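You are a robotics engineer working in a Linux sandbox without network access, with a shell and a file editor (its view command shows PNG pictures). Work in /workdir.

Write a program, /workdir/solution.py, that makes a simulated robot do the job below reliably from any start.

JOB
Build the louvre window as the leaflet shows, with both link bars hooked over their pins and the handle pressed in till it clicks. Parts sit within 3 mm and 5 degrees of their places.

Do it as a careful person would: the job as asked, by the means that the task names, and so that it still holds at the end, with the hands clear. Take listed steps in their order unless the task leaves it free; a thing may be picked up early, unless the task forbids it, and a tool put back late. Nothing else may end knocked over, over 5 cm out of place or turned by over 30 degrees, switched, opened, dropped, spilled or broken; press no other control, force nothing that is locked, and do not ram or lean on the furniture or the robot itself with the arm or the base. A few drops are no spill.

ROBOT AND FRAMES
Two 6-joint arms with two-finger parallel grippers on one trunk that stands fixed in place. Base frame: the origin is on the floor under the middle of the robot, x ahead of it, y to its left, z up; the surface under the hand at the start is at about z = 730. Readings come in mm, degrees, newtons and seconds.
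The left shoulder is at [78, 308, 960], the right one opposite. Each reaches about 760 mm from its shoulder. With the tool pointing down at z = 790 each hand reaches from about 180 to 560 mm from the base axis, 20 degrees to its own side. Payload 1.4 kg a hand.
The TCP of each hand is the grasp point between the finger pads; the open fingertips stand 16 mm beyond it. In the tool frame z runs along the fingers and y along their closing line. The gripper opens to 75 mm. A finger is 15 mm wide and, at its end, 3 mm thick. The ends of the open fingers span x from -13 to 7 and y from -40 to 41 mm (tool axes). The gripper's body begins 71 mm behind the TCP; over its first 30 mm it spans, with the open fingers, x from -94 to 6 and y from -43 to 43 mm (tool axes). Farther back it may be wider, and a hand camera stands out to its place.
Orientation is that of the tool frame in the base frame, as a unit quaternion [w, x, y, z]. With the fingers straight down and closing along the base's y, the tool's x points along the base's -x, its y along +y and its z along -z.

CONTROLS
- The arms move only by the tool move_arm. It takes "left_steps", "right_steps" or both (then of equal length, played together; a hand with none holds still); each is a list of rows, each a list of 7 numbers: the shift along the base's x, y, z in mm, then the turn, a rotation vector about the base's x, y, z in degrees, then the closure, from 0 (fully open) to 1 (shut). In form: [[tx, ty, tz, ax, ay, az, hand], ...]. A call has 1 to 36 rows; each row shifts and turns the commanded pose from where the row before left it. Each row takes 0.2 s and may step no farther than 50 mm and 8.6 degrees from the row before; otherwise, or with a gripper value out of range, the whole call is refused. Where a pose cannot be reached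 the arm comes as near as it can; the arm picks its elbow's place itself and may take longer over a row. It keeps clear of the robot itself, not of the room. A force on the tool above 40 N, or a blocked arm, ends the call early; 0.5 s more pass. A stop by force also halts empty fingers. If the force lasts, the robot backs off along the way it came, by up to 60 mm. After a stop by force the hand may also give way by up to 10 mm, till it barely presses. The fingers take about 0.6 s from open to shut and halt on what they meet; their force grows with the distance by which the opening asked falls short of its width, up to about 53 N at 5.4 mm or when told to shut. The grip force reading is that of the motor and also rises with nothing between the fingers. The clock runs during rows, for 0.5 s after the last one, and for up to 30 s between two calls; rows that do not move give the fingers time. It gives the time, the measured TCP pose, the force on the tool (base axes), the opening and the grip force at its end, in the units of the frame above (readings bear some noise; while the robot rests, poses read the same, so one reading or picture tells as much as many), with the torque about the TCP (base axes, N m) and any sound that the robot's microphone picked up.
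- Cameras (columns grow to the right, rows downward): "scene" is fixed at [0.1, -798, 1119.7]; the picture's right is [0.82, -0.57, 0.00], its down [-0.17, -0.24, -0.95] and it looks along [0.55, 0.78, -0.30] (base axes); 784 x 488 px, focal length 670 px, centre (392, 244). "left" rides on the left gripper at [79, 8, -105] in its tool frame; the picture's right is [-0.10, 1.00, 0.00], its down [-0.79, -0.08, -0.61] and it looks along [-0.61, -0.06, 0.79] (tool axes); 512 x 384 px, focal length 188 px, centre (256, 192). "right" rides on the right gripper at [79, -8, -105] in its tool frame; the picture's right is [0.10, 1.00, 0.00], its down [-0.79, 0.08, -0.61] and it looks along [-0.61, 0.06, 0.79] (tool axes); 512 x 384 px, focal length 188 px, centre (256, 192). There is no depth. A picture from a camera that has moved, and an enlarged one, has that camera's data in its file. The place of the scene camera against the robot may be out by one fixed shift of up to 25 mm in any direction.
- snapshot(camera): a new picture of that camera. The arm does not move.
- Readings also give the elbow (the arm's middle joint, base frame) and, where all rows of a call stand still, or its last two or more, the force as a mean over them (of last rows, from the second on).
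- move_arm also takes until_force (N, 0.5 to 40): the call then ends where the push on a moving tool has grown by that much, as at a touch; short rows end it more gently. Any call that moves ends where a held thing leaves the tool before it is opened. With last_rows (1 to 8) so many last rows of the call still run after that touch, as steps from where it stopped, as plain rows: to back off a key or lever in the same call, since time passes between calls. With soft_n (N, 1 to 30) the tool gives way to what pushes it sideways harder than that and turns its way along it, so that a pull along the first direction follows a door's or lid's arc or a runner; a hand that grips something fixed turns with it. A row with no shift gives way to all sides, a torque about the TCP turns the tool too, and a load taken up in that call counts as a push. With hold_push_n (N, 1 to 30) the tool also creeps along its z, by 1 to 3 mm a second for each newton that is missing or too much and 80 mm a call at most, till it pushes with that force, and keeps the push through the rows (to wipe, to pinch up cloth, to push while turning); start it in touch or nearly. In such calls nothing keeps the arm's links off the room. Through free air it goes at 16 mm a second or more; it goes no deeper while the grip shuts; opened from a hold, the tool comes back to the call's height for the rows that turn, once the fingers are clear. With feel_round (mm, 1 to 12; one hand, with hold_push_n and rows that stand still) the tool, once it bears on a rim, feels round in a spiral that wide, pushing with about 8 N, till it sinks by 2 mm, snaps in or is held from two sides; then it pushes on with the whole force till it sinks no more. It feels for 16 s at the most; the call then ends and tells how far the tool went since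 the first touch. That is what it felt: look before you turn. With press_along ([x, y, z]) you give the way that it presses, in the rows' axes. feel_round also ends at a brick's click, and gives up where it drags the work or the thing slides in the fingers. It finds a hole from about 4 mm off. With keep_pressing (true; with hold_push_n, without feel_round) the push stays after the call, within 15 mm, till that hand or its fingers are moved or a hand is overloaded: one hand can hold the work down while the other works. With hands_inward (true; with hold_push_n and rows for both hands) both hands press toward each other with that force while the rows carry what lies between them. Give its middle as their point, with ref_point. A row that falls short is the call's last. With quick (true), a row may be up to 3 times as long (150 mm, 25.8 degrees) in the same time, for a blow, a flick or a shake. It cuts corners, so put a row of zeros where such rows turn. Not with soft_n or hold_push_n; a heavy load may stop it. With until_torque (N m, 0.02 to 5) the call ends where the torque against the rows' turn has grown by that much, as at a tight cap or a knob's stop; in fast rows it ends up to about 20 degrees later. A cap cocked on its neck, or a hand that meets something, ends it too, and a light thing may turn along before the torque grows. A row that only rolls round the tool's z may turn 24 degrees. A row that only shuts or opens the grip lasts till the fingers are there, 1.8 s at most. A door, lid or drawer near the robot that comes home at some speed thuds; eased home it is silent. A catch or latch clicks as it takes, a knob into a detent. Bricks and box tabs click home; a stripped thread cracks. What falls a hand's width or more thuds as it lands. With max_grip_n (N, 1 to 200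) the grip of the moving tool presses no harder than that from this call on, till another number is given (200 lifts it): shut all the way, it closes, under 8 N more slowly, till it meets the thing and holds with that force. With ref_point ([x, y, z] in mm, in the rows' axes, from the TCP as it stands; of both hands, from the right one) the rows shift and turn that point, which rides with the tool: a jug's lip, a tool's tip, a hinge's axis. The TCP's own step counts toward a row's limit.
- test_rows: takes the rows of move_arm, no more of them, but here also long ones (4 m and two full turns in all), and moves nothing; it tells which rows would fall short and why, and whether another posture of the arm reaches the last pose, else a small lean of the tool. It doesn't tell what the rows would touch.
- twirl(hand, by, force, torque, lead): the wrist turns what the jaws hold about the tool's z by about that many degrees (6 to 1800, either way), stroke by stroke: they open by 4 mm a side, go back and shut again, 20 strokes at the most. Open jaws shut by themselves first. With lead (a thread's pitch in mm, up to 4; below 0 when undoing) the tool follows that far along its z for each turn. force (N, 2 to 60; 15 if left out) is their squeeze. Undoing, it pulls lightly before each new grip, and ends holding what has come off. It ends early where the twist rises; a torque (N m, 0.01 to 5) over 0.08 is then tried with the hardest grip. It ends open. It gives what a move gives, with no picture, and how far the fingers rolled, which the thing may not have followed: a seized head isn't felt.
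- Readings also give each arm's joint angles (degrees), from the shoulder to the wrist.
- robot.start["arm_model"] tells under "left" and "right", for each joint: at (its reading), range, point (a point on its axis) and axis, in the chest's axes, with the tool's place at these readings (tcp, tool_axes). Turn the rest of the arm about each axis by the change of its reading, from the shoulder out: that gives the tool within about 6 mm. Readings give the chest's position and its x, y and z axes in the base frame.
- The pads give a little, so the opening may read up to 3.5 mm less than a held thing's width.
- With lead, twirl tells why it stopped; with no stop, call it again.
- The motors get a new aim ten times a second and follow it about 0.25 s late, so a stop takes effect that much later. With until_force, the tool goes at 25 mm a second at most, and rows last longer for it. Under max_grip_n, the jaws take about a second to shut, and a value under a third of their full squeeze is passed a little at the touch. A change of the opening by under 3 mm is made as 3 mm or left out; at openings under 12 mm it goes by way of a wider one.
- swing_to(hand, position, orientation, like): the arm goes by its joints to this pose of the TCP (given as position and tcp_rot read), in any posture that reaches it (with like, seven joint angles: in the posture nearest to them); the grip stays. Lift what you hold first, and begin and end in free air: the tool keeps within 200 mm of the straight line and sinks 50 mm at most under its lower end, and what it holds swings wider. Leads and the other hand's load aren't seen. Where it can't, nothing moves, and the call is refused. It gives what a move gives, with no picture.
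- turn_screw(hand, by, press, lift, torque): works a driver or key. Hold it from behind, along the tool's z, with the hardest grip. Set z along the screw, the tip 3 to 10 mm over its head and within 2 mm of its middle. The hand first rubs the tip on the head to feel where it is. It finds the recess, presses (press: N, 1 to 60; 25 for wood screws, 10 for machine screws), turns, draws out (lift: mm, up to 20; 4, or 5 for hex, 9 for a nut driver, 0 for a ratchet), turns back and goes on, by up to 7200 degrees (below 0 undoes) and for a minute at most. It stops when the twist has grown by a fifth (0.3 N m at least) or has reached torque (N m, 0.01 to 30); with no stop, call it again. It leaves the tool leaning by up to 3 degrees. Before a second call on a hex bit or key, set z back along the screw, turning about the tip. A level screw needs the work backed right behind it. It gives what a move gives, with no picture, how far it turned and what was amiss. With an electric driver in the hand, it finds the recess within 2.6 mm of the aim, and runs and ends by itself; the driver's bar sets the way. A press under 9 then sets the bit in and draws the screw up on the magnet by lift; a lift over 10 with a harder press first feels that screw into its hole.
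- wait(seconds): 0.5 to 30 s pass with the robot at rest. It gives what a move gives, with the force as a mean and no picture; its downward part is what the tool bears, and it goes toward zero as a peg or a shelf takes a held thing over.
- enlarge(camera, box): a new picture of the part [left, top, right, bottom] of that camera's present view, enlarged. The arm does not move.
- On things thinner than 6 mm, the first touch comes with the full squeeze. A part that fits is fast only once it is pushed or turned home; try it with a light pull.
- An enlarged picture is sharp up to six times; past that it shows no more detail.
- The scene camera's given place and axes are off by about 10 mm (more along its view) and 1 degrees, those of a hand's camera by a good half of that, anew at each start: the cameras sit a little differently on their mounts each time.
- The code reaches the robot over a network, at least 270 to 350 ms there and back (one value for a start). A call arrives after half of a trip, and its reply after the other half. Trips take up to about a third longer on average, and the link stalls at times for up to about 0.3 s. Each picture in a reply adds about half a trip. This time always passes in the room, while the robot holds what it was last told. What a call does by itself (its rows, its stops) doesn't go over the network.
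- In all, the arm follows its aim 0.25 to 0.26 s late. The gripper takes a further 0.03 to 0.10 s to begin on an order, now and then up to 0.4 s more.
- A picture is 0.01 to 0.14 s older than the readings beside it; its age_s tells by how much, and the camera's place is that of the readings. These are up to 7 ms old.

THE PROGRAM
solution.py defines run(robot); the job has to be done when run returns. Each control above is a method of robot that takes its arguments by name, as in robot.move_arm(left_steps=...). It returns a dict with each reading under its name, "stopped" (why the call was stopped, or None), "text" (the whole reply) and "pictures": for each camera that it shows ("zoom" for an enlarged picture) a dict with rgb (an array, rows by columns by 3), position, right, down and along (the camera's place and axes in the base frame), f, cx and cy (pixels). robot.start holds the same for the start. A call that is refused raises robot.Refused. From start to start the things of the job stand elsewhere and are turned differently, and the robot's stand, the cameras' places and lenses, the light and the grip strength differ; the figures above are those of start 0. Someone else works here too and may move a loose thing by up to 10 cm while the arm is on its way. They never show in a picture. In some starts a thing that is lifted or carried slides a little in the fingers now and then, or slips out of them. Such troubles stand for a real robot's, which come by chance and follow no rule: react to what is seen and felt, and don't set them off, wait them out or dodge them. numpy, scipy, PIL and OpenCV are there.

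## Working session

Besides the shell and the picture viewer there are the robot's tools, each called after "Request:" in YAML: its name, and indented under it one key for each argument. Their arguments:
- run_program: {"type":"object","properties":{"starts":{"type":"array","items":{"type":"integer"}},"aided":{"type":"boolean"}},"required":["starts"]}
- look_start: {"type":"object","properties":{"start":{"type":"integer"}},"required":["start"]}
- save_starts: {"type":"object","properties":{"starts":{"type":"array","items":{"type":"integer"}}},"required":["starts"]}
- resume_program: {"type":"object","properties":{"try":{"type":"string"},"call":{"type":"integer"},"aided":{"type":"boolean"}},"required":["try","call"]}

Start 0 reads:
time: 0.0
left_position: [286.8, 426.7, 961.8]
left_tcp_rot: [0.0, -0.002, 1.0, 0.005]
left_contact_force: [0.2, -0.4, 0.3]
left_ft_torque: [0.04, 0.02, -0.01]
left_width: 75.0
left_grasp_force: 0.1
left_joint angles: [-24.8, 5.8, 0.0, 102.7, 71.3, 90.6, -24.6]
left_elbow: [102.1, 319.2, 1223.0]
right_position: [322.5, -226.7, 963.3]
right_tcp_rot: [0.001, 0.0, 1.0, 0.004]
right_contact_force: [0.6, -0.3, 0.0]
right_ft_torque: [-0.02, -0.04, 0.01]
right_width: 75.0
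right_grasp_force: 0.0
right_joint angles: [13.2, 9.3, 0.0, 98.3, 72.2, 89.6, 13.2]
right_elbow: [120.9, -285.9, 1221.1]
chest position: [0.2, -0.0, 959.9]
chest axes: [[1.0, 0.0, 0.0], [0.0, 1.0, 0.0], [0.0, 0.0, 1.0]]
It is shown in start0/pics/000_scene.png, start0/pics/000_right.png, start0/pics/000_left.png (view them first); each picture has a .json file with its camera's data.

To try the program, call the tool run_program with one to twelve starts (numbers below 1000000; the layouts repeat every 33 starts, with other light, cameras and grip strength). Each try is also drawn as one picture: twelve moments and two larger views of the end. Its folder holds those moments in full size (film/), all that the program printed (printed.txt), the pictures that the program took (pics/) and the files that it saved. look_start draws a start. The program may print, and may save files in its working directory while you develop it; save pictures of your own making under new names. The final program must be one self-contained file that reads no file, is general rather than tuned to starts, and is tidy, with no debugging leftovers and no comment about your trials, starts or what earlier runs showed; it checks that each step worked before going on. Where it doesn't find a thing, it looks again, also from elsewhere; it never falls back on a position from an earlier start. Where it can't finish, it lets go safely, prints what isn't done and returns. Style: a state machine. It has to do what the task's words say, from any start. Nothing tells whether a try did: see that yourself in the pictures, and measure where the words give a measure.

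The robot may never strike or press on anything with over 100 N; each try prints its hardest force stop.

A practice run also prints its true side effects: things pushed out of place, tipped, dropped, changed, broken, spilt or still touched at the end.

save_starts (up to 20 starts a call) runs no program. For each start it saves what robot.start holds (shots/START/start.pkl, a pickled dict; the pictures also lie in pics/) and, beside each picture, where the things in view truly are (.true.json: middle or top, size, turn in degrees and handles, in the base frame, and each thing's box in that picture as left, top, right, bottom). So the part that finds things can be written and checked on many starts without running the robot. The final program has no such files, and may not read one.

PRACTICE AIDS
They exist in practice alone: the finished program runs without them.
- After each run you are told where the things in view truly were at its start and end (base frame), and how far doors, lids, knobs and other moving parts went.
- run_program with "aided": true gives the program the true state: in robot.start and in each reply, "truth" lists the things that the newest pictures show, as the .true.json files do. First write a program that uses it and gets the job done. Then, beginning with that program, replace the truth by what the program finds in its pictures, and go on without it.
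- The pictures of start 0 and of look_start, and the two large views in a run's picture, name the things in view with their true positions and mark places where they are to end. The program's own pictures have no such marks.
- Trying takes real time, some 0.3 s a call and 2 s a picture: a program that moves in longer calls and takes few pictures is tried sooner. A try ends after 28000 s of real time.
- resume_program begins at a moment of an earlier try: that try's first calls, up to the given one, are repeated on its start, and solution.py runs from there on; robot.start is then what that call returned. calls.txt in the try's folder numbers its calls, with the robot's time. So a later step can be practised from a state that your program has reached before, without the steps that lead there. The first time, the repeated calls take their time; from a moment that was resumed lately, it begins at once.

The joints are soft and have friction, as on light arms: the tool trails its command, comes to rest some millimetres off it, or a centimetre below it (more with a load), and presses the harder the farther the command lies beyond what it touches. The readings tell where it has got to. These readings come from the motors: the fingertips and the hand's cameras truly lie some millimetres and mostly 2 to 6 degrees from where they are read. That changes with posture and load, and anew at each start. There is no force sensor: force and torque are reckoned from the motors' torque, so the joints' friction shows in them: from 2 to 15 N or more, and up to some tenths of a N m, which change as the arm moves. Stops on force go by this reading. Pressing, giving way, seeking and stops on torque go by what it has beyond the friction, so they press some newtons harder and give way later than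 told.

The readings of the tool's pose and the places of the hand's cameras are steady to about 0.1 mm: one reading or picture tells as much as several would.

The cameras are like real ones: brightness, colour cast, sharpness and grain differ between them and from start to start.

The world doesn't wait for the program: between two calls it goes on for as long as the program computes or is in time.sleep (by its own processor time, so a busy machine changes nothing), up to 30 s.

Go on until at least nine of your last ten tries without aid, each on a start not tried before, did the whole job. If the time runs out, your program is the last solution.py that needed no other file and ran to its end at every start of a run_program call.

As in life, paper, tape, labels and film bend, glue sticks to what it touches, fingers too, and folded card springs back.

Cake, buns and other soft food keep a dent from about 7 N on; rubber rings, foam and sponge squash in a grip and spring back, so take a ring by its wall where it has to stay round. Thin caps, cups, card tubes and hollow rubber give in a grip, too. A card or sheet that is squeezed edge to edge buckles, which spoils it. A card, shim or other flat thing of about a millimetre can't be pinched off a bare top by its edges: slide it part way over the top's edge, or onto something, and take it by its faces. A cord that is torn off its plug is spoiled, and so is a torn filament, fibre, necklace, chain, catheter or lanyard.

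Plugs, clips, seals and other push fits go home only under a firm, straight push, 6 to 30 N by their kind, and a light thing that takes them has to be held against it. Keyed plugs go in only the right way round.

```bash
cd /workdir; ls -laR . | head -50; cat start0/pics/*.json; nproc; python3 -c "import numpy, scipy, cv2, PIL; print(numpy.__version__, scipy.__version__, cv2.__version__, PIL.__version__)"; python3 --version
```

```text
.:
total 16
drwxr-xr-x  4 agent agent 4096 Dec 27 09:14 .
drwxr-xr-x 22 root  root  4096 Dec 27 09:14 ..
drwxr-xr-x  2 agent agent 4096 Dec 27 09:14 pics
drwxr-xr-x  3 agent agent 4096 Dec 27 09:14 start0

./pics:
total 8
drwxr-xr-x 2 agent agent 4096 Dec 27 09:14 .
drwxr-xr-x 4 agent agent 4096 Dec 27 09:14 ..

./start0:
total 12
drwxr-xr-x 3 agent agent 4096 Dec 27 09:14 .
drwxr-xr-x 4 agent agent 4096 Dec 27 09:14 ..
drwxr-xr-x 2 agent agent 4096 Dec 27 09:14 pics

./start0/pics:
total 1076
drwxr-xr-x 2 agent agent   4096 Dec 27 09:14 .
drwxr-xr-x 3 agent agent   4096 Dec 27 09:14 ..
-rw-r--r-- 1 agent agent    196 Jan  1  1970 000_left.json
-rw-r--r-- 1 agent agent 267313 Jan  1  1970 000_left.png
-rw-r--r-- 1 agent agent    195 Jan  1  1970 000_right.json
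-rw-r--r-- 1 agent agent 287823 Jan  1  1970 000_right.png
-rw-r--r-- 1 agent agent    194 Jan  1  1970 000_scene.json
-rw-r--r-- 1 agent agent 519457 Jan  1  1970 000_scene.png
{"position": [206.9, 433.0, 1066.9], "right": [0.0926, 0.9957, 0.012], "down": [0.7866, -0.0805, 0.6121], "along": [0.6105, -0.0473, -0.7906], "f": 188.0, "cx": 256.0, "cy": 192.0, "age_s": 0.112}{"position": [242.7, -235.6, 1067.4], "right": [-0.0995, 0.995, 0.0083], "down": [0.785, 0.0734, 0.6152], "along": [0.6115, 0.0676, -0.7883], "f": 188.0, "cx": 256.0, "cy": 192.0, "age_s": 0.112}{"position": [0.1, -798.0, 1119.7], "right": [0.8182, -0.5749, 0.0], "down": [-0.1706, -0.2428, -0.9549], "along": [0.549, 0.7813, -0.2968], "f": 670.4, "cx": 392.0, "cy": 244.0, "age_s": 0.091}2
2.3.5 1.16.1 4.12.0 12.3.0
Python 3.13.15
```

View /workdir/start0/pics/000_scene.png

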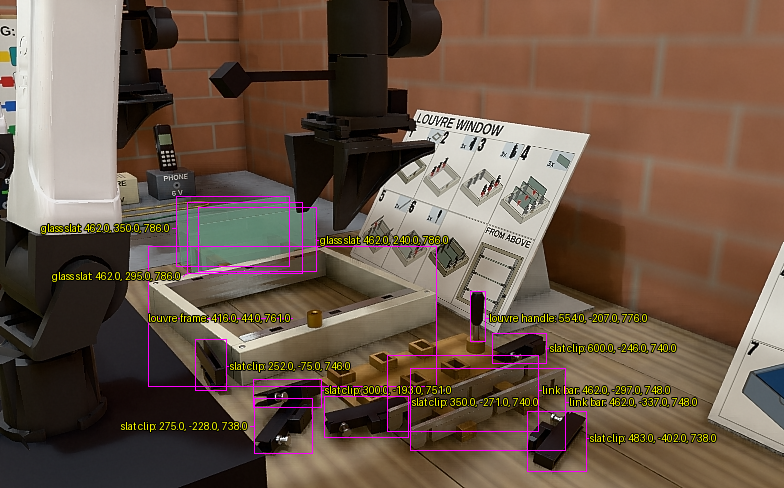

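View /workdir/start0/pics/000_right.png

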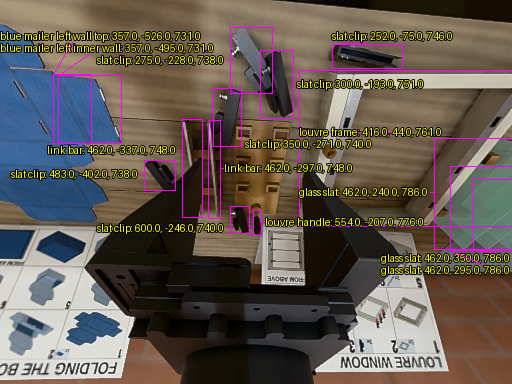

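View /workdir/start0/pics/000_left.png

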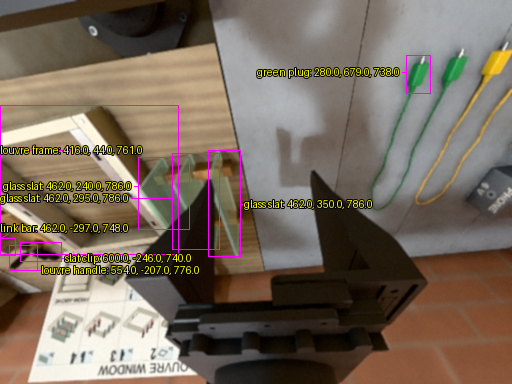

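Request:
save_starts:
  starts: [0,1,2,3,4,5,6,7,8,9,10,11,12,13,14,15,16,17,18,19]

```text
shots/0: start.pkl, pics/000_scene.true.json, pics/000_right.true.json, pics/000_left.true.json
shots/1: start.pkl, pics/000_scene.true.json, pics/000_right.true.json, pics/000_left.true.json
shots/2: start.pkl, pics/000_scene.true.json, pics/000_right.true.json, pics/000_left.true.json
shots/3: start.pkl, pics/000_scene.true.json, pics/000_right.true.json, pics/000_left.true.json
shots/4: start.pkl, pics/000_scene.true.json, pics/000_right.true.json, pics/000_left.true.json
shots/5: start.pkl, pics/000_scene.true.json, pics/000_right.true.json, pics/000_left.true.json
shots/6: start.pkl, pics/000_scene.true.json, pics/000_right.true.json, pics/000_left.true.json
shots/7: start.pkl, pics/000_scene.true.json, pics/000_right.true.json, pics/000_left.true.json
shots/8: start.pkl, pics/000_scene.true.json, pics/000_right.true.json, pics/000_left.true.json
shots/9: start.pkl, pics/000_scene.true.json, pics/000_right.true.json, pics/000_left.true.json
shots/10: start.pkl, pics/000_scene.true.json, pics/000_right.true.json, pics/000_left.true.json
shots/11: start.pkl, pics/000_scene.true.json, pics/000_right.true.json, pics/000_left.true.json
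shots/12: start.pkl, pics/000_scene.true.json, pics/000_right.true.json, pics/000_left.true.json
shots/13: start.pkl, pics/000_scene.true.json, pics/000_right.true.json, pics/000_left.true.json
shots/14: start.pkl, pics/000_scene.true.json, pics/000_right.true.json, pics/000_left.true.json
shots/15: start.pkl, pics/000_scene.true.json, pics/000_right.true.json, pics/000_left.true.json
shots/16: start.pkl, pics/000_scene.true.json, pics/000_right.true.json, pics/000_left.true.json
shots/17: start.pkl, pics/000_scene.true.json, pics/000_right.true.json, pics/000_left.true.json
shots/18: start.pkl, pics/000_scene.true.json, pics/000_right.true.json, pics/000_left.true.json
shots/19: start.pkl, pics/000_scene.true.json, pics/000_right.true.json, pics/000_left.true.json
```

Request:
look_start:
  start: 1

```text
time: 0.0
left_position: [278.1, 437.6, 961.7]
left_tcp_rot: [-0.003, 0.0, 1.0, 0.005]
left_contact_force: [-0.3, -0.2, 0.4]
left_ft_torque: [0.02, 0.0, 0.01]
left_width: 75.0
left_grasp_force: 0.1
left_joint angles: [-27.3, 5.3, 0.0, 103.3, 71.4, 90.7, -27.3]
left_elbow: [98.9, 320.0, 1222.9]
right_position: [242.7, -484.6, 962.3]
right_tcp_rot: [-0.001, 0.002, 1.0, -0.004]
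right_contact_force: [-0.2, 0.2, 0.9]
right_ft_torque: [0.03, 0.0, 0.0]
right_width: 75.0
right_grasp_force: 0.2
right_joint angles: [-38.9, 4.3, 0.0, 104.1, 71.3, 90.5, -38.7]
right_elbow: [91.1, -324.9, 1223.1]
chest position: [0.2, -0.0, 959.8]
chest axes: [[1.0, 0.0, 0.0], [0.0, 1.0, 0.0], [0.0, 0.0, 1.0]]
pictures: runs/002_start1/pics/000_scene.png, runs/002_start1/pics/000_right.png, runs/002_start1/pics/000_left.png
```

```bash
cd /workdir; ls -R shots/0 runs; cat shots/0/pics/000_scene.true.json | python3 -m json.tool --compact | fold -w 200; python3 -c "
import pickle,pprint
d=pickle.load(open('shots/0/start.pkl','rb'))
for k,v in d.items():
    if k=='pictures':
        for c,p in v.items(): print(c,{a:(b if a!='rgb' else b.shape) for a,b in p.items()})
    else: print(k, v)
"
```

```text
runs:
002_start1

runs/002_start1:
pics

runs/002_start1/pics:
000_left.json
000_left.png
000_right.json
000_right.png
000_scene.json
000_scene.png

shots/0:
pics
start.pkl

shots/0/pics:
000_left.json
000_left.png
000_left.true.json
000_right.json
000_right.png
000_right.true.json
000_scene.json
000_scene.png
000_scene.true.json
{"time_s":0.0,"things":[{"name":"louvre frame","centre":[416.0,44.0,761.0],"size":[300.0,306.0,62.0],"yaw":-86.0,"tilt":0,"foot_top_z":[730.0,792.0],"box":[148,246,436,386]},{"name":"glass slat","cent
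re":[462.0,350.0,786.0],"size":[211.0,5.0,100.0],"yaw":0.0,"tilt":0,"foot_top_z":[736.0,836.0],"box":[176,196,289,266]},{"name":"glass slat","centre":[462.0,295.0,786.0],"size":[211.0,5.0,100.0],"yaw"
:0.0,"tilt":0,"foot_top_z":[736.0,836.0],"box":[187,202,302,273]},{"name":"glass slat","centre":[462.0,240.0,786.0],"size":[211.0,5.0,100.0],"yaw":0.0,"tilt":0,"foot_top_z":[736.0,836.0],"box":[198,20
7,316,271]},{"name":"slat clip","centre":[600.0,-246.0,740.0],"size":[33.0,16.0,90.0],"yaw":-78.0,"tilt":85,"foot_top_z":[729.0,752.0],"box":[492,333,546,363]},{"name":"slat clip","centre":[252.0,-75.
0,746.0],"size":[33.0,16.0,90.0],"yaw":-98.0,"tilt":90,"foot_top_z":[730.0,763.0],"box":[195,339,226,390]},{"name":"slat clip","centre":[300.0,-193.0,751.0],"size":[33.0,16.0,90.0],"yaw":-62.0,"tilt":
76,"foot_top_z":[728.0,774.0],"box":[253,379,321,407]},{"name":"slat clip","centre":[350.0,-271.0,740.0],"size":[33.0,16.0,90.0],"yaw":-101.0,"tilt":90,"foot_top_z":[730.0,751.0],"box":[324,396,408,43
7]},{"name":"slat clip","centre":[275.0,-228.0,738.0],"size":[33.0,16.0,90.0],"yaw":-48.0,"tilt":89,"foot_top_z":[728.0,748.0],"box":[254,398,312,453]},{"name":"slat clip","centre":[483.0,-402.0,738.0
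],"size":[33.0,16.0,90.0],"yaw":110.0,"tilt":90,"foot_top_z":[728.0,748.0],"box":[527,411,586,471]},{"name":"link bar","centre":[462.0,-297.0,748.0],"size":[4.0,216.0,24.0],"yaw":-90.0,"tilt":0,"foot_
top_z":[736.0,760.0],"box":[387,355,538,431]},{"name":"link bar","centre":[462.0,-337.0,748.0],"size":[4.0,216.0,24.0],"yaw":-90.0,"tilt":0,"foot_top_z":[736.0,760.0],"box":[410,368,565,450]},{"name":
"louvre handle","centre":[554.0,-207.0,776.0],"size":[18.0,18.0,79.0],"yaw":90.0,"tilt":0,"foot_top_z":[736.0,815.0],"box":[470,291,485,341]},{"name":"green plug","centre":[280.0,679.0,738.0],"size":[
16.0,16.0,50.0],"yaw":0.0,"tilt":90,"foot_top_z":[730.0,746.0]},{"name":"blue mailer left inner wall","centre":[357.0,-495.0,731.0],"handles":[[357.0,-476.0,731.0]],"moves":"turns","axis":[1.0,0.0,0.0
],"pivot":[357.0,-522.0,731.0],"now":0.0,"shut_open":[90.0,0.0]},{"name":"blue mailer left wall top","centre":[357.0,-526.0,731.0],"moves":"turns","axis":[1.0,0.0,0.0],"pivot":[357.0,-529.0,731.0],"no
w":0.0,"shut_open":[90.0,0.0]}]}
stopped None
text time: 0.0
left_position: [286.8, 426.7, 961.8]
left_tcp_rot: [0.0, -0.002, 1.0, 0.005]
left_contact_force: [0.2, -0.4, 0.3]
left_ft_torque: [0.04, 0.02, -0.01]
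left_width: 75.0
left_grasp_force: 0.1
left_joint angles: [-24.8, 5.8, 0.0, 102.7, 71.3, 90.6, -24.6]
left_elbow: [102.1, 319.2, 1223.0]
right_position: [322.5, -226.7, 963.3]
right_tcp_rot: [0.001, 0.0, 1.0, 0.004]
right_contact_force: [0.6, -0.3, 0.0]
right_ft_torque: [-0.02, -0.04, 0.01]
right_width: 75.0
right_grasp_force: 0.0
right_joint angles: [13.2, 9.3, 0.0, 98.3, 72.2, 89.6, 13.2]
right_elbow: [120.9, -285.9, 1221.1]
chest position: [0.2, -0.0, 959.9]
chest axes: [[1.0, 0.0, 0.0], [0.0, 1.0, 0.0], [0.0, 0.0, 1.0]]
time 0.0
left_position [286.8, 426.7, 961.8]
left_tcp_rot [0.0, -0.002, 1.0, 0.005]
left_contact_force [0.2, -0.4, 0.3]
left_ft_torque [0.04, 0.02, -0.01]
left_width 75.0
left_grasp_force 0.1
left_joint angles [-24.8, 5.8, 0.0, 102.7, 71.3, 90.6, -24.6]
left_elbow [102.1, 319.2, 1223.0]
right_position [322.5, -226.7, 963.3]
right_tcp_rot [0.001, 0.0, 1.0, 0.004]
right_contact_force [0.6, -0.3, 0.0]
right_ft_torque [-0.02, -0.04, 0.01]
right_width 75.0
right_grasp_force 0.0
right_joint angles [13.2, 9.3, 0.0, 98.3, 72.2, 89.6, 13.2]
right_elbow [120.9, -285.9, 1221.1]
chest position [0.2, -0.0, 959.9]
chest axes [[1.0, 0.0, 0.0], [0.0, 1.0, 0.0], [0.0, 0.0, 1.0]]
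scene {'position': array([ 1.0000e-01, -7.9800e+02,  1.1197e+03]), 'right': array([ 0.8182, -0.5749,  0.    ]), 'down': array([-0.1706, -0.2428, -0.9549]), 'along': array([ 0.549 ,  0.7813, -0.2968]), 'f': 670.4, 'cx': 392.0, 'cy': 244.0, 'age_s': 0.091, 'rgb': (488, 784, 3)}
right {'position': array([ 242.7, -235.6, 1067.4]), 'right': array([-0.0995,  0.995 ,  0.0083]), 'down': array([0.785 , 0.0734, 0.6152]), 'along': array([ 0.6115,  0.0676, -0.7883]), 'f': 188.0, 'cx': 256.0, 'cy': 192.0, 'age_s': 0.112, 'rgb': (384, 512, 3)}
left {'position': array([ 206.9,  433. , 1066.9]), 'right': array([0.0926, 0.9957, 0.012 ]), 'down': array([ 0.7866, -0.0805,  0.6121]), 'along': array([ 0.6105, -0.0473, -0.7906]), 'f': 188.0, 'cx': 256.0, 'cy': 192.0, 'age_s': 0.112, 'rgb': (384, 512, 3)}
arm_model {'left': {'at': [-24.79, 5.75, 0.0, 102.66, 71.34, 90.56, -24.57], 'range': [[-148.0, 173.0], [-88.0, 118.0], [0.0, 0.0], [2.0, 175.0], [-88.0, 88.0], [2.0, 178.0], [-118.0, 118.0]], 'point': [[60.0, 300.0, -40.9], [78.2, 308.4, 0.0], [78.2, 308.4, 0.0], [102.2, 319.5, 262.7], [330.4, 424.9, 242.2], [366.6, 441.6, 168.4], [330.7, 425.4, 132.9]], 'axis': [[0.0, 0.0, -1.0], [-0.4193, 0.9078, 0.0], [0.0, 0.0, 0.0], [-0.4193, 0.9078, 0.0], [-0.4193, 0.9078, 0.0], [0.9078, 0.4193, 0.0043], [0.0002, -0.0107, 0.9999]], 'slides': [False, False, False, False, False, False, False], 'tcp': [286.7, 426.6, 1.9], 'tool_axes': [[-1.0, -0.0039, 0.0001], [-0.0039, 0.9999, 0.0107], [-0.0002, 0.0107, -0.9999]]}, 'right': {'at': [13.23, 9.27, 0.0, 98.3, 72.23, 89.59, 13.19], 'range': [[-148.0, 173.0], [-88.0, 118.0], [0.0, 0.0], [2.0, 175.0], [-88.0, 88.0], [2.0, 178.0], [-118.0, 118.0]], 'point': [[60.0, -300.0, -40.9], [79.5, -295.4, 0.0], [79.5, -295.4, 0.0], [120.9, -285.7, 260.5], [365.9, -228.1,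 243.8], [404.6, -219.0, 169.9], [366.2, -227.8, 134.5]], 'axis': [[0.0, 0.0, 1.0], [-0.2288, 0.9735, 0.0], [0.0, 0.0, 0.0], [-0.2288, 0.9735, 0.0], [-0.2288, 0.9735, 0.0], [-0.9735, -0.2288, -0.0033], [0.0016, 0.0077, -1.0]], 'slides': [False, False, False, False, False, False, False], 'tcp': [322.4, -226.8, 3.4], 'tool_axes': [[-1.0, -0.0007, -0.0016], [-0.0007, 1.0, 0.0076], [0.0016, 0.0077, -1.0]]}}
```

View /workdir/runs/002_start1/pics/000_scene.png

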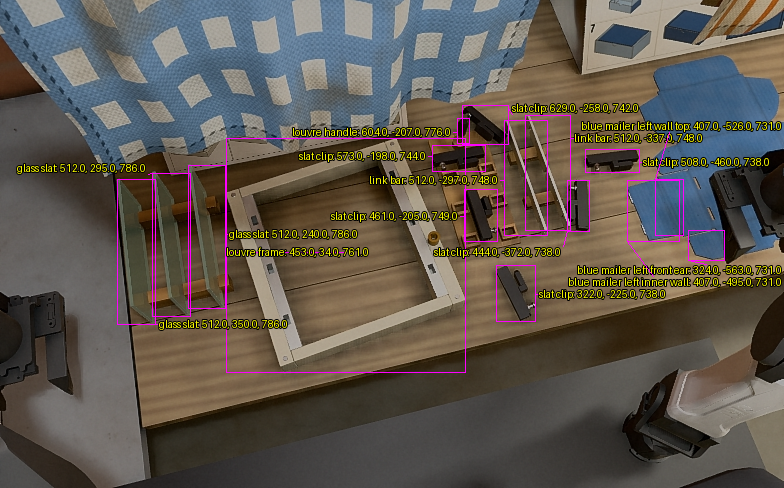

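View /workdir/shots/0/pics/000_scene.png

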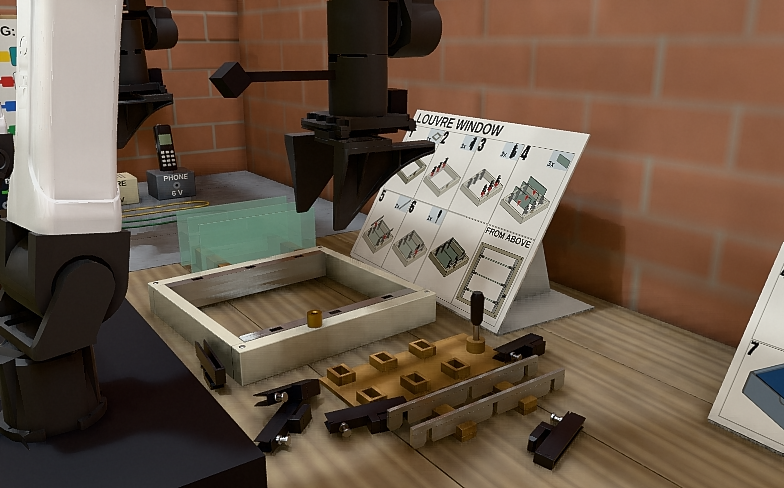

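Request:
save_starts:
  starts: [20,21,22,23,24,25,26,27,28,29,30,31,32,33,34,35,66,67]

```text
shots/20: start.pkl, pics/000_scene.true.json, pics/000_right.true.json, pics/000_left.true.json
shots/21: start.pkl, pics/000_scene.true.json, pics/000_right.true.json, pics/000_left.true.json
shots/22: start.pkl, pics/000_scene.true.json, pics/000_right.true.json, pics/000_left.true.json
shots/23: start.pkl, pics/000_scene.true.json, pics/000_right.true.json, pics/000_left.true.json
shots/24: start.pkl, pics/000_scene.true.json, pics/000_right.true.json, pics/000_left.true.json
shots/25: start.pkl, pics/000_scene.true.json, pics/000_right.true.json, pics/000_left.true.json
shots/26: start.pkl, pics/000_scene.true.json, pics/000_right.true.json, pics/000_left.true.json
shots/27: start.pkl, pics/000_scene.true.json, pics/000_right.true.json, pics/000_left.true.json
shots/28: start.pkl, pics/000_scene.true.json, pics/000_right.true.json, pics/000_left.true.json
shots/29: start.pkl, pics/000_scene.true.json, pics/000_right.true.json, pics/000_left.true.json
shots/30: start.pkl, pics/000_scene.true.json, pics/000_right.true.json, pics/000_left.true.json
shots/31: start.pkl, pics/000_scene.true.json, pics/000_right.true.json, pics/000_left.true.json
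shots/32: start.pkl, pics/000_scene.true.json, pics/000_right.true.json, pics/000_left.true.json
shots/33: start.pkl, pics/000_scene.true.json, pics/000_right.true.json, pics/000_left.true.json
shots/34: start.pkl, pics/000_scene.true.json, pics/000_right.true.json, pics/000_left.true.json
shots/35: start.pkl, pics/000_scene.true.json, pics/000_right.true.json, pics/000_left.true.json
shots/66: start.pkl, pics/000_scene.true.json, pics/000_right.true.json, pics/000_left.true.json
shots/67: start.pkl, pics/000_scene.true.json, pics/000_right.true.json, pics/000_left.true.json
```

```bash
cd /workdir; mkdir -p tmp; cat > tmp/sheet.py <<'E'
import sys
from PIL import Image, ImageDraw
def sheet(paths,out,cols=2,w=None,labels=None):
    ims=[Image.open(p).convert('RGB') for p in paths]
    if w: ims=[i.resize((w,int(i.height*w/i.width)),Image.LANCZOS) for i in ims]
    W=max(i.width for i in ims);H=max(i.height for i in ims)
    rows=(len(ims)+cols-1)//cols
    S=Image.new('RGB',(W*cols,H*rows))
    for k,i in enumerate(ims):
        d=ImageDraw.Draw(i); d.text((4,4),labels[k] if labels else paths[k][-30:],fill=(255,255,0))
        S.paste(i,((k%cols)*W,(k//cols)*H))
    S.save(out)
if __name__=='__main__':
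    sheet(sys.argv[3:],sys.argv[1],int(sys.argv[2]))
E
python3 tmp/sheet.py tmp/s1.png 2 shots/{2,3,4,5,6,7}/pics/000_scene.png; python3 tmp/sheet.py tmp/s2.png 2 shots/{8,9,10,11,12,13}/pics/000_scene.png
```

```text
(no output)
```

View /workdir/tmp/s1.png

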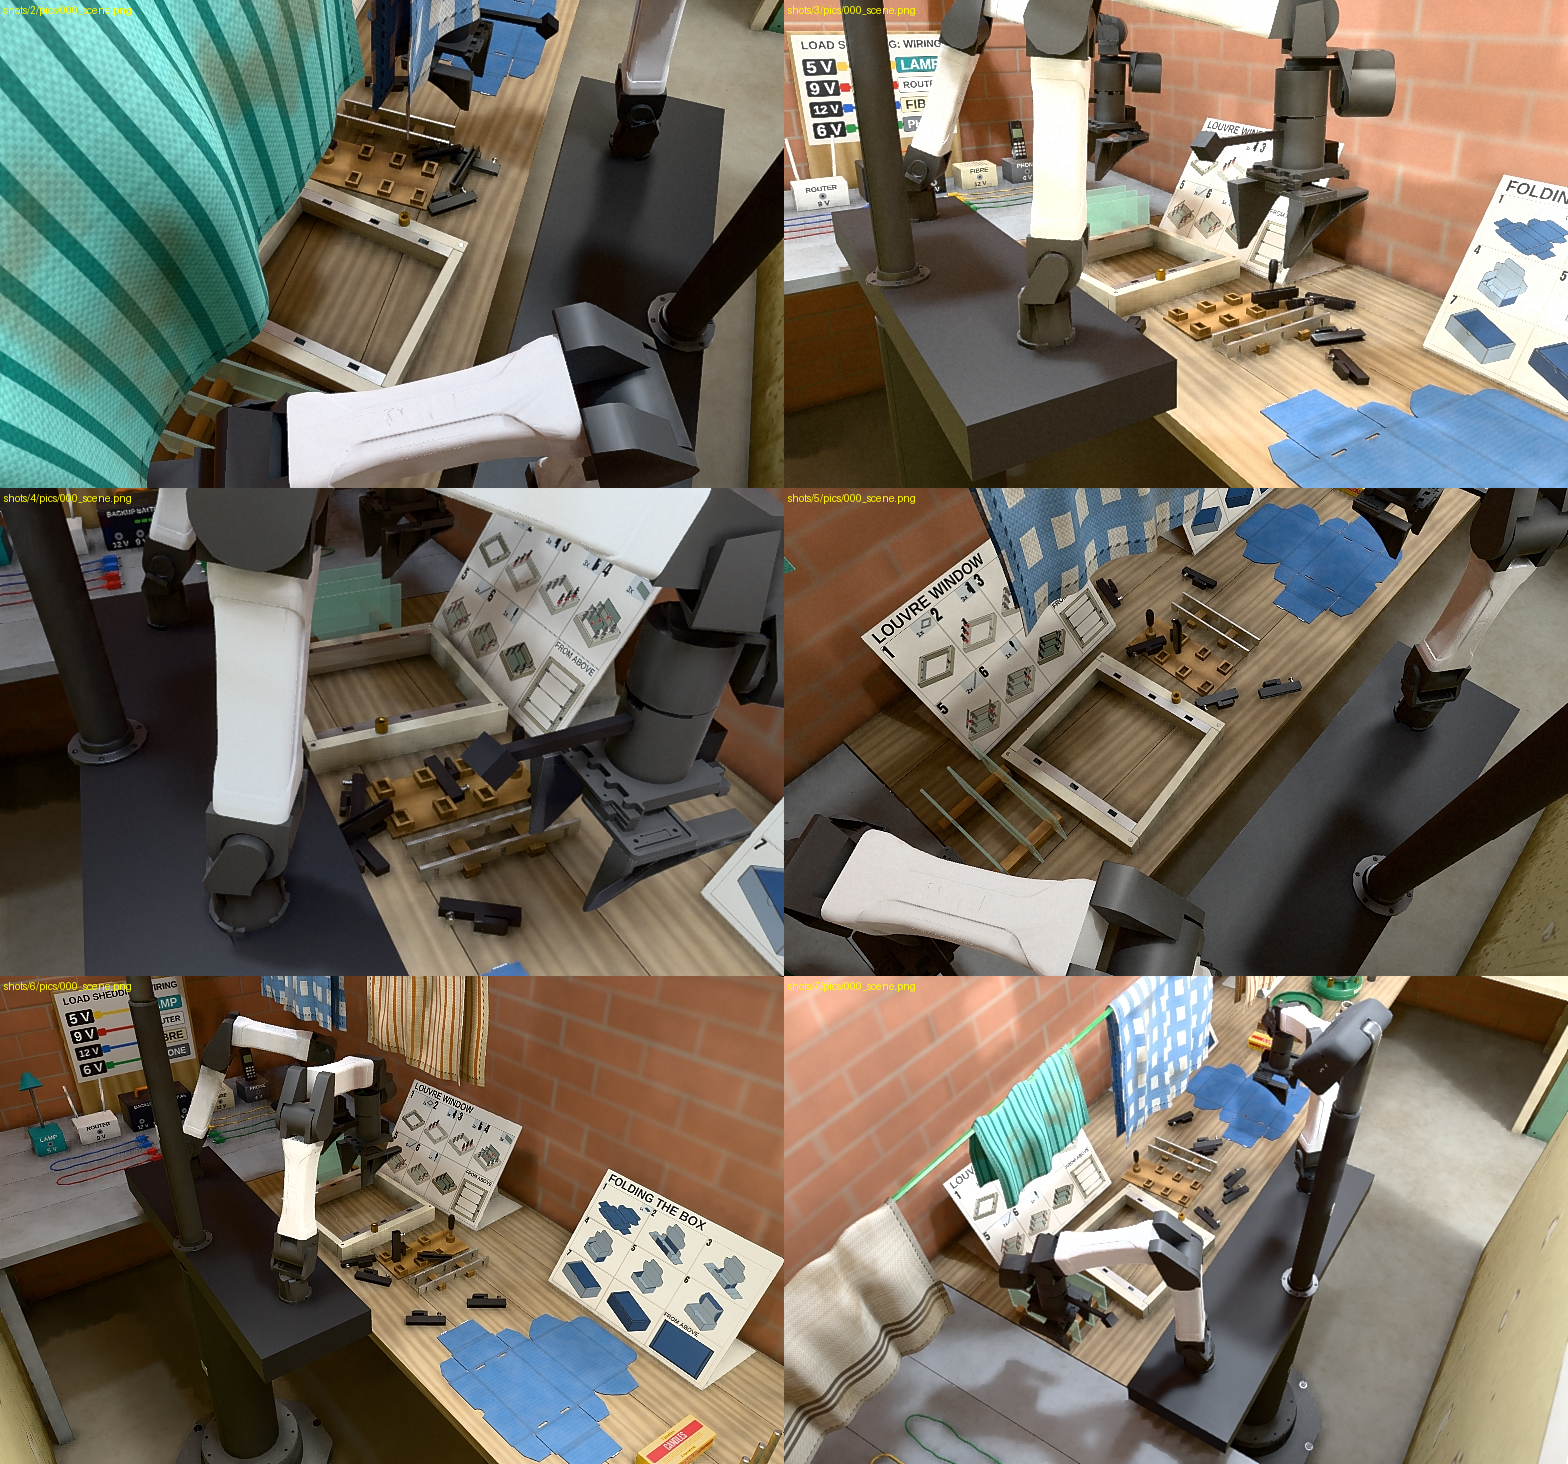

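View /workdir/tmp/s2.png

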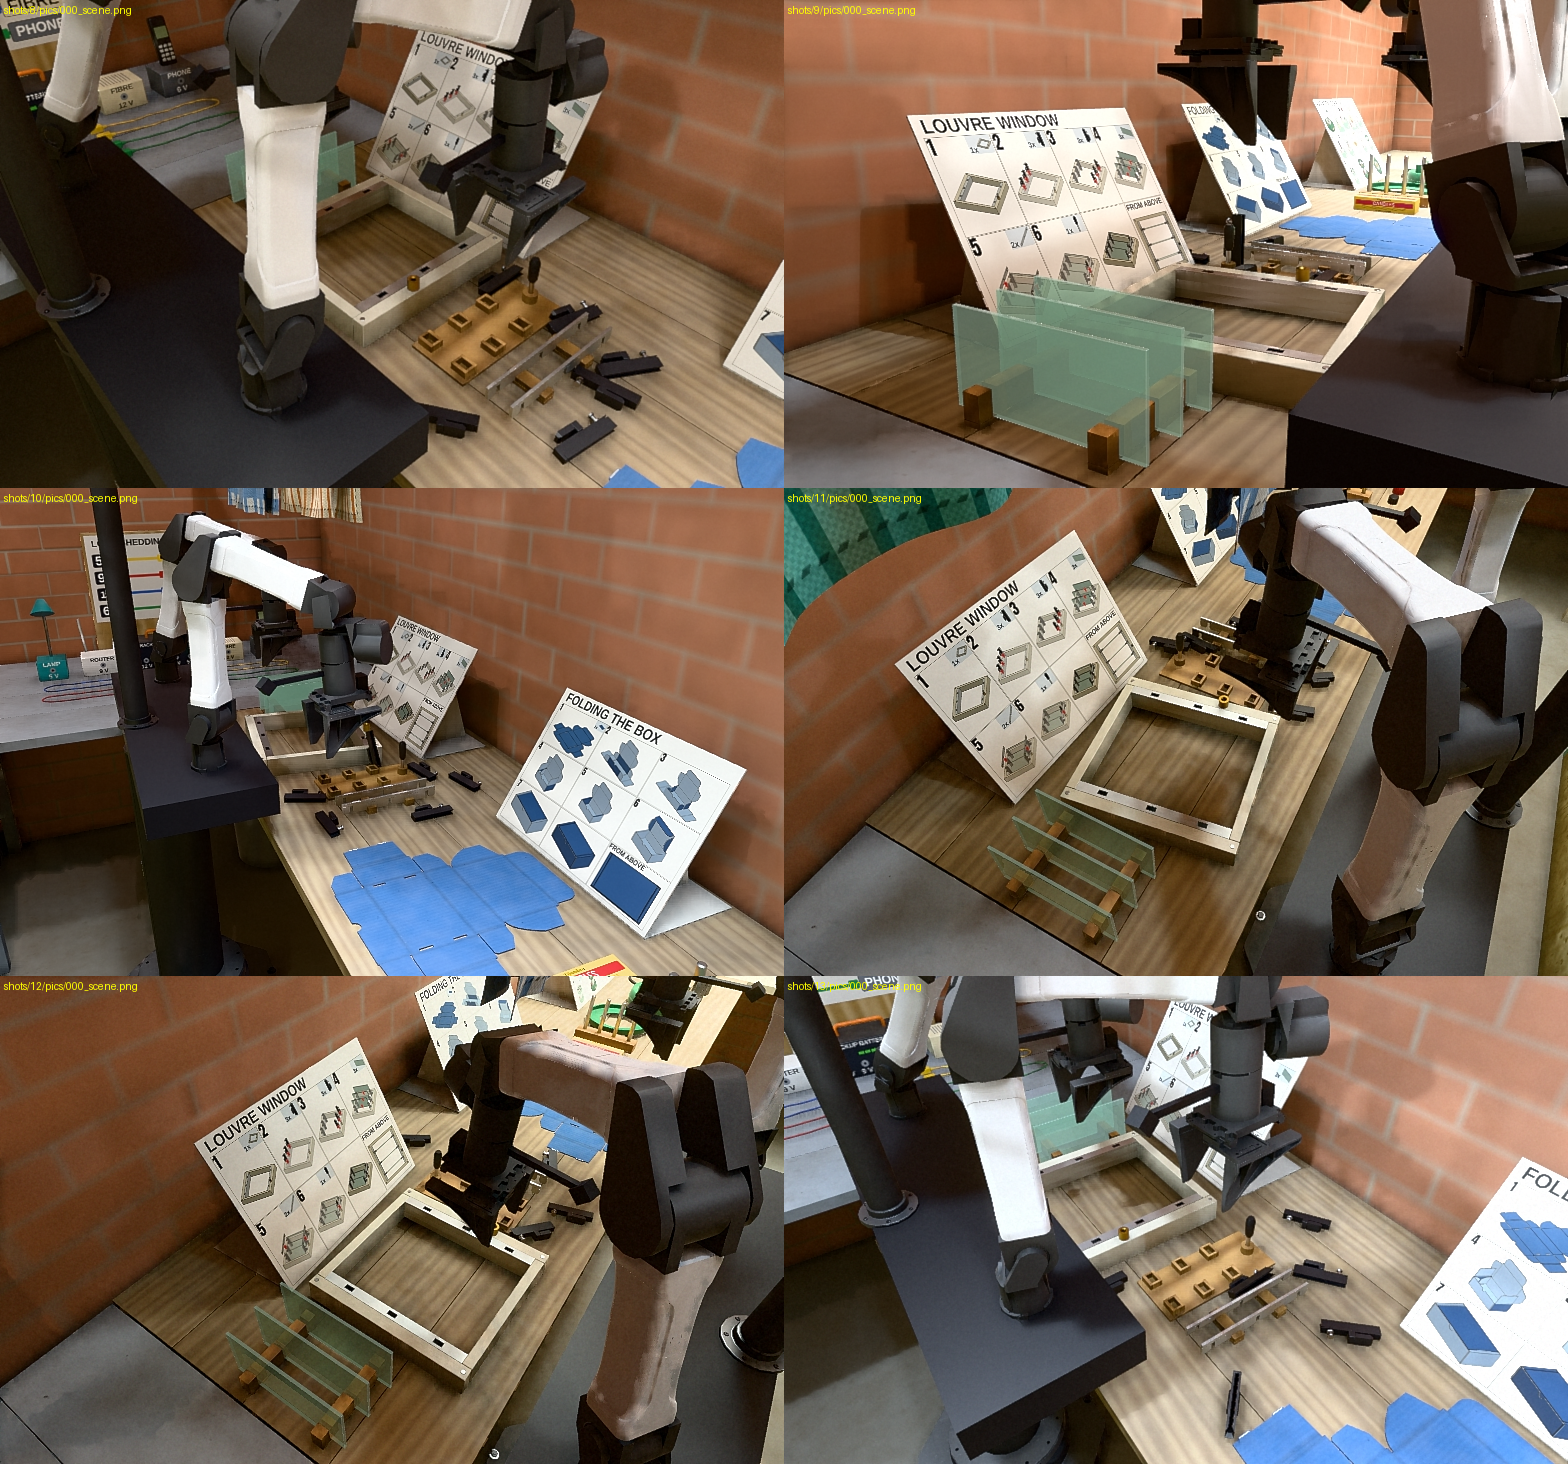

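```bash
cd /workdir; cat > tmp/tab.py <<'E'
import json,sys,pickle
for s in list(range(36))+[66,67]:
    T={}
    th=json.load(open(f'shots/{s}/pics/000_scene.true.json'))['things']
    d=pickle.load(open(f'shots/{s}/start.pkl','rb'))
    fr=[t for t in th if t['name']=='louvre frame']
    sl=[t for t in th if t['name']=='glass slat']
    lb=[t for t in th if t['name']=='link bar']
    h=[t for t in th if t['name']=='louvre handle']
    cl=[t for t in th if t['name']=='slat clip']
    f=lambda t:'(%d,%d,%d y%d t%d)'%(*t['centre'],t['yaw'],t['tilt'])
    print(s,'F',*map(f,fr),'S',*map(f,sl[:1]),len(sl),'L',*map(f,lb[:1]),len(lb),'H',*map(f,h))
    print('    C',*map(f,cl))
E
python3 tmp/tab.py
```

```text
0 F (416,44,761 y-86 t0) S (462,350,786 y0 t0) 3 L (462,-297,748 y-90 t0) 2 H (554,-207,776 y90 t0)
    C (600,-246,740 y-78 t85) (252,-75,746 y-98 t90) (300,-193,751 y-62 t76) (350,-271,740 y-101 t90) (275,-228,738 y-48 t89) (483,-402,738 y110 t90)
1 F (453,34,761 y-83 t0) S (512,350,786 y0 t0) 3 L (512,-297,748 y-90 t0) 2 H (604,-207,776 y90 t0)
    C (573,-198,744 y179 t90) (508,-460,738 y174 t90) (322,-225,738 y-81 t90) (444,-372,738 y72 t90) (629,-258,742 y121 t90) (461,-205,749 y-89 t90)
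2 F (434,39,761 y-97 t0) S (462,350,786 y0 t0) 3 L (462,-297,748 y-90 t0) 2 H (554,-207,776 y90 t0)
    C (371,-278,748 y-63 t85) (318,-188,739 y-46 t94) (299,-290,738 y-92 t90) (596,-235,742 y78 t96) (515,-426,738 y111 t90) (312,-254,752 y-102 t78)
3 F (418,104,761 y-83 t0) S (462,400,786 y0 t0) 3 L (462,-247,748 y-90 t6) 2 H (557,-156,776 y90 t5)
    C (550,-324,738 y72 t90) (484,-403,738 y160 t90) (543,-180,752 y-154 t90) (278,-128,738 y-48 t90) (640,-220,738 y-151 t90) (559,-234,761 y175 t65)
4 F (350,145,761 y-92 t0) S (362,450,786 y0 t0) 3 L (362,-197,748 y-90 t0) 2 H (454,-107,776 y90 t0)
    C (204,-165,738 y-167 t90) (229,-73,738 y159 t90) (482,-154,743 y111 t92) (221,-138,749 y-59 t93) (295,-307,738 y-121 t90) (362,-87,744 y1 t90)
5 F (464,49,761 y-85 t0) S (512,350,786 y0 t0) 3 L (512,-297,748 y-90 t0) 2 H (604,-207,776 y90 t0)
    C (635,-409,738 y95 t90) (538,-216,781 y-27 t0) (582,-172,744 y154 t90) (764,-244,738 y-109 t90) (381,-164,740 y150 t88) (307,-277,738 y-35 t90)
6 F (422,39,761 y-87 t0) S (462,350,786 y0 t0) 3 L (462,-297,748 y-90 t0) 2 H (554,-207,776 y90 t0)
    C (306,-152,738 y-106 t90) (320,-411,738 y55 t90) (467,-252,751 y60 t96) (394,-200,781 y-14 t0) (470,-444,738 y55 t90) (305,-221,738 y35 t90)
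7 F (393,46,761 y-98 t0) S (462,350,786 y0 t0) 3 L (462,-297,748 y-90 t0) 2 H (554,-207,776 y90 t0)
    C (283,-157,738 y-109 t90) (550,-467,738 y154 t90) (293,-329,738 y-8 t90) (422,-378,738 y134 t90) (430,-418,738 y-46 t90) (262,-274,738 y-23 t90)
8 F (398,-60,761 y-88 t0) S (412,250,786 y0 t0) 3 L (412,-397,748 y-90 t0) 2 H (504,-307,776 y90 t0)
    C (517,-376,741 y76 t90) (350,-511,738 y82 t90) (495,-482,738 y60 t90) (432,-488,738 y-170 t90) (501,-245,740 y91 t90) (238,-383,738 y-147 t90)
9 F (372,47,761 y-86 t0) S (412,350,786 y0 t0) 3 L (412,-297,748 y-90 t0) 2 H (504,-207,776 y90 t0)
    C (352,-217,744 y1 t90) (277,-182,738 y15 t90) (511,-244,781 y-9 t0) (527,-437,738 y166 t90) (611,-256,738 y-87 t90) (473,-182,744 y170 t90)
10 F (360,-4,761 y-8 t0) S (412,300,786 y0 t0) 3 L (412,-347,748 y-90 t0) 2 H (504,-257,776 y90 t0)
    C (269,-411,738 y2 t90) (477,-453,738 y89 t90) (555,-269,738 y10 t90) (620,-356,738 y11 t90) (259,-280,738 y66 t90) (457,-189,778 y92 t25)
11 F (430,86,761 y-82 t0) S (462,400,786 y0 t0) 3 L (462,-247,748 y-90 t0) 2 H (554,-157,776 y90 t0)
    C (472,-325,738 y84 t90) (290,-337,738 y-2 t90) (285,-240,738 y124 t90) (546,-222,741 y80 t90) (294,-138,738 y105 t90) (599,-188,742 y97 t95)
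12 F (415,84,761 y-91 t0) S (462,400,786 y0 t0) 3 L (462,-247,748 y-90 t0) 2 H (554,-157,776 y90 t0)
    C (415,-77,770 y-3 t36) (377,-358,738 y23 t90) (505,-380,738 y41 t90) (277,-228,738 y106 t90) (315,-135,740 y143 t87) (675,-245,738 y125 t90)
13 F (315,-50,761 y-90 t0) S (362,250,786 y0 t0) 3 L (362,-398,748 y-90 t8) 2 H (454,-307,776 y90 t0)
    C (197,-243,738 y-90 t90) (401,-372,745 y94 t90) (467,-537,738 y-134 t90) (236,-533,746 y63 t90) (599,-310,738 y-148 t90) (522,-421,738 y37 t90)
14 F (433,38,761 y-91 t0) S (462,350,786 y0 t0) 3 L (462,-297,748 y-90 t0) 2 H (554,-207,776 y90 t0)
    C (330,-189,739 y24 t88) (576,-433,738 y-161 t90) (276,-196,738 y-136 t90) (542,-268,741 y90 t90) (468,-202,781 y-19 t0) (459,-380,738 y-85 t90)
15 F (379,97,761 y-89 t0) S (412,400,786 y0 t0) 3 L (412,-247,748 y-90 t0) 2 H (504,-157,776 y90 t0)
    C (461,-123,781 y-116 t0) (455,-375,738 y95 t90) (224,-129,738 y97 t90) (545,-123,738 y-152 t90) (506,-197,744 y-77 t90) (400,-151,781 y123 t0)
16 F (447,109,761 y179 t0) S (462,400,786 y0 t0) 3 L (462,-247,748 y-90 t0) 2 H (554,-157,776 y90 t0)
    C (297,-133,738 y-99 t90) (445,-401,738 y-2 t90) (331,-219,740 y165 t85) (551,-90,740 y-74 t90) (544,-358,738 y102 t90) (304,-86,738 y86 t90)
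17 F (341,-70,761 y-92 t0) S (412,250,786 y0 t0) 3 L (412,-397,748 y-90 t0) 2 H (504,-307,776 y90 t0)
    C (349,-476,738 y-95 t90) (569,-473,738 y-57 t90) (285,-356,738 y-177 t90) (526,-370,741 y-111 t88) (462,-292,781 y142 t0) (239,-291,738 y-172 t90)
18 F (419,-27,761 y-91 t0) S (462,300,786 y0 t0) 3 L (462,-348,748 y-90 t11) 2 H (554,-257,776 y90 t0)
    C (278,-247,738 y24 t90) (403,-257,744 y-91 t90) (440,-327,746 y169 t90) (285,-362,738 y91 t90) (469,-473,738 y116 t90) (609,-258,740 y-110 t86)
19 F (343,47,761 y-90 t0) S (412,350,786 y0 t0) 3 L (412,-297,748 y-90 t0) 2 H (504,-207,776 y90 t0)
    C (383,-393,738 y19 t90) (672,-212,738 y79 t90) (360,-268,748 y-120 t101) (266,-207,739 y-91 t94) (344,-393,738 y-160 t90) (238,-293,738 y-9 t90)
20 F (425,123,761 y-88 t0) S (462,450,786 y0 t0) 3 L (462,-197,748 y-90 t0) 2 H (554,-107,776 y90 t0)
    C (258,-130,738 y3 t90) (375,-298,738 y-87 t90) (307,-208,738 y-3 t90) (292,-102,738 y5 t90) (681,-138,738 y-158 t90) (397,-109,744 y91 t90)
21 F (445,92,761 y-89 t0) S (462,400,786 y0 t0) 3 L (462,-247,748 y-90 t0) 2 H (554,-157,776 y90 t0)
    C (543,-309,746 y4 t90) (463,-190,744 y-179 t90) (384,-337,738 y-15 t90) (501,-394,738 y131 t90) (621,-159,738 y7 t90) (282,-102,738 y90 t90)
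22 F (339,13,761 y-87 t0) S (362,350,786 y0 t0) 3 L (362,-297,748 y-90 t0) 2 H (454,-207,776 y90 t0)
    C (247,-240,753 y112 t94) (221,-222,738 y160 t90) (573,-220,738 y-80 t90) (472,-408,738 y73 t90) (430,-242,744 y17 t90) (200,-370,738 y-17 t90)
23 F (407,51,761 y-94 t0) S (462,350,786 y0 t0) 3 L (462,-297,748 y-90 t0) 2 H (554,-207,776 y90 t0)
    C (287,-171,738 y-10 t90) (579,-168,743 y-132 t86) (294,-380,738 y124 t90) (587,-396,738 y116 t90) (290,-248,738 y-86 t90) (462,-198,744 y-1 t90)
24 F (387,75,761 y-90 t0) S (412,400,786 y0 t0) 3 L (412,-247,748 y-90 t0) 2 H (504,-157,776 y90 t0)
    C (555,-364,738 y91 t90) (257,-139,738 y-26 t90) (362,-157,781 y-50 t0) (217,-362,738 y93 t90) (223,-261,738 y22 t90) (418,-134,752 y-89 t90)
25 F (453,150,761 y-87 t0) S (512,450,786 y0 t0) 3 L (512,-197,748 y-90 t0) 2 H (604,-107,776 y90 t0)
    C (336,-174,738 y-103 t90) (340,-307,738 y-117 t90) (714,-187,738 y-87 t90) (632,-318,738 y149 t90) (326,-115,738 y77 t90)
26 F (476,38,761 y-92 t0) S (512,350,786 y0 t0) 3 L (512,-297,748 y-90 t0) 2 H (604,-207,776 y90 t0)
    C (371,-181,738 y152 t90) (482,-168,781 y90 t0) (344,-267,738 y-110 t90) (524,-421,738 y-61 t90) (734,-223,738 y-75 t90) (606,-241,752 y-143 t90)
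27 F (398,164,761 y93 t0) S (412,450,786 y0 t0) 3 L (412,-198,748 y-90 t8) 2 H (504,-107,776 y90 t0)
    C (629,-172,738 y-136 t90) (472,-184,773 y-74 t33) (232,-198,738 y96 t90) (493,-335,738 y-25 t90) (304,-311,738 y-86 t90) (245,-86,738 y154 t90)
28 F (400,104,761 y-92 t0) S (462,400,786 y0 t0) 3 L (462,-247,748 y-90 t0) 2 H (554,-157,776 y90 t0)
    C (401,-205,781 y104 t0) (391,-98,742 y-98 t92) (521,-156,744 y0 t90) (679,-123,738 y-78 t90) (338,-157,742 y-88 t96) (545,-373,738 y151 t90)
29 F (431,45,761 y-93 t0) S (462,350,786 y0 t0) 3 L (462,-297,748 y-90 t0) 2 H (554,-207,776 y90 t0)
    C (297,-272,738 y99 t90) (362,-124,766 y-13 t45) (415,-402,738 y11 t90) (283,-191,738 y75 t90) (308,-305,738 y-81 t90) (541,-429,738 y27 t90)
30 F (394,140,761 y-95 t0) S (412,450,786 y0 t0) 3 L (412,-197,748 y-90 t0) 2 H (504,-107,776 y90 t0)
    C (280,-130,740 y168 t86) (517,-147,744 y-38 t90) (241,-189,738 y39 t90) (385,-352,738 y37 t90) (493,-53,742 y64 t87) (621,-141,738 y-164 t90)
31 F (380,1,761 y-95 t0) S (412,300,786 y0 t0) 3 L (412,-347,748 y-90 t0) 2 H (504,-257,776 y90 t0)
    C (351,-285,744 y2 t90) (445,-493,738 y173 t90) (520,-227,744 y77 t90) (499,-302,744 y-147 t90) (220,-235,738 y16 t90) (457,-270,752 y54 t80)
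32 F (479,-64,761 y-88 t0) S (512,250,786 y0 t0) 3 L (512,-397,748 y-90 t0) 2 H (604,-307,776 y90 t0)
    C (487,-295,781 y142 t0) (554,-518,738 y34 t90) (645,-275,741 y161 t90) (522,-294,752 y-87 t90) (342,-320,738 y-141 t90) (641,-364,741 y88 t90)
33 F (416,44,761 y-86 t0) S (462,350,786 y0 t0) 3 L (462,-297,748 y-90 t0) 2 H (554,-207,776 y90 t0)
    C (600,-246,740 y-78 t85) (252,-75,746 y-98 t90) (300,-193,751 y-62 t76) (350,-271,740 y-101 t90) (275,-228,738 y-48 t89) (483,-402,738 y110 t90)
34 F (453,34,761 y-83 t0) S (512,350,786 y0 t0) 3 L (512,-297,748 y-90 t0) 2 H (604,-207,776 y90 t0)
    C (573,-198,744 y179 t90) (508,-460,738 y174 t90) (322,-225,738 y-81 t90) (444,-372,738 y72 t90) (629,-258,742 y121 t90) (461,-205,749 y-89 t90)
35 F (434,39,761 y-97 t0) S (462,350,786 y0 t0) 3 L (462,-297,748 y-90 t0) 2 H (554,-207,776 y90 t0)
    C (371,-278,748 y-63 t85) (318,-188,739 y-46 t94) (299,-290,738 y-92 t90) (596,-235,742 y78 t96) (515,-426,738 y111 t90) (312,-254,752 y-102 t78)
66 F (416,44,761 y-86 t0) S (462,350,786 y0 t0) 3 L (462,-297,748 y-90 t0) 2 H (554,-207,776 y90 t0)
    C (600,-246,740 y-78 t85) (252,-75,746 y-98 t90) (300,-193,751 y-62 t76) (350,-271,740 y-101 t90) (275,-228,738 y-48 t89) (483,-402,738 y110 t90)
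67 F (453,34,761 y-83 t0) S (512,350,786 y0 t0) 3 L (512,-297,748 y-90 t0) 2 H (604,-207,776 y90 t0)
    C (573,-198,744 y179 t90) (508,-460,738 y174 t90) (322,-225,738 y-81 t90) (444,-372,738 y72 t90) (629,-258,742 y121 t90) (461,-205,749 y-89 t90)
```

```bash
cd /workdir; cat > solution.py <<'E'
def run(robot):
    print([a for a in dir(robot) if not a.startswith('__')])
    for box in ([120,100,420,290],[130,120,250,220],[220,110,340,210],[290,110,410,210],[180,215,300,300],[280,190,420,280]):
        r=robot.enlarge(camera='scene',box=box)
        print(r['text'])
        print({k:v for k,v in r['pictures']['zoom'].items() if k!='rgb'}, r['pictures']['zoom']['rgb'].shape)
    print(r.keys())
    print(r.get('truth'))
E
```

```text
(no output)
```

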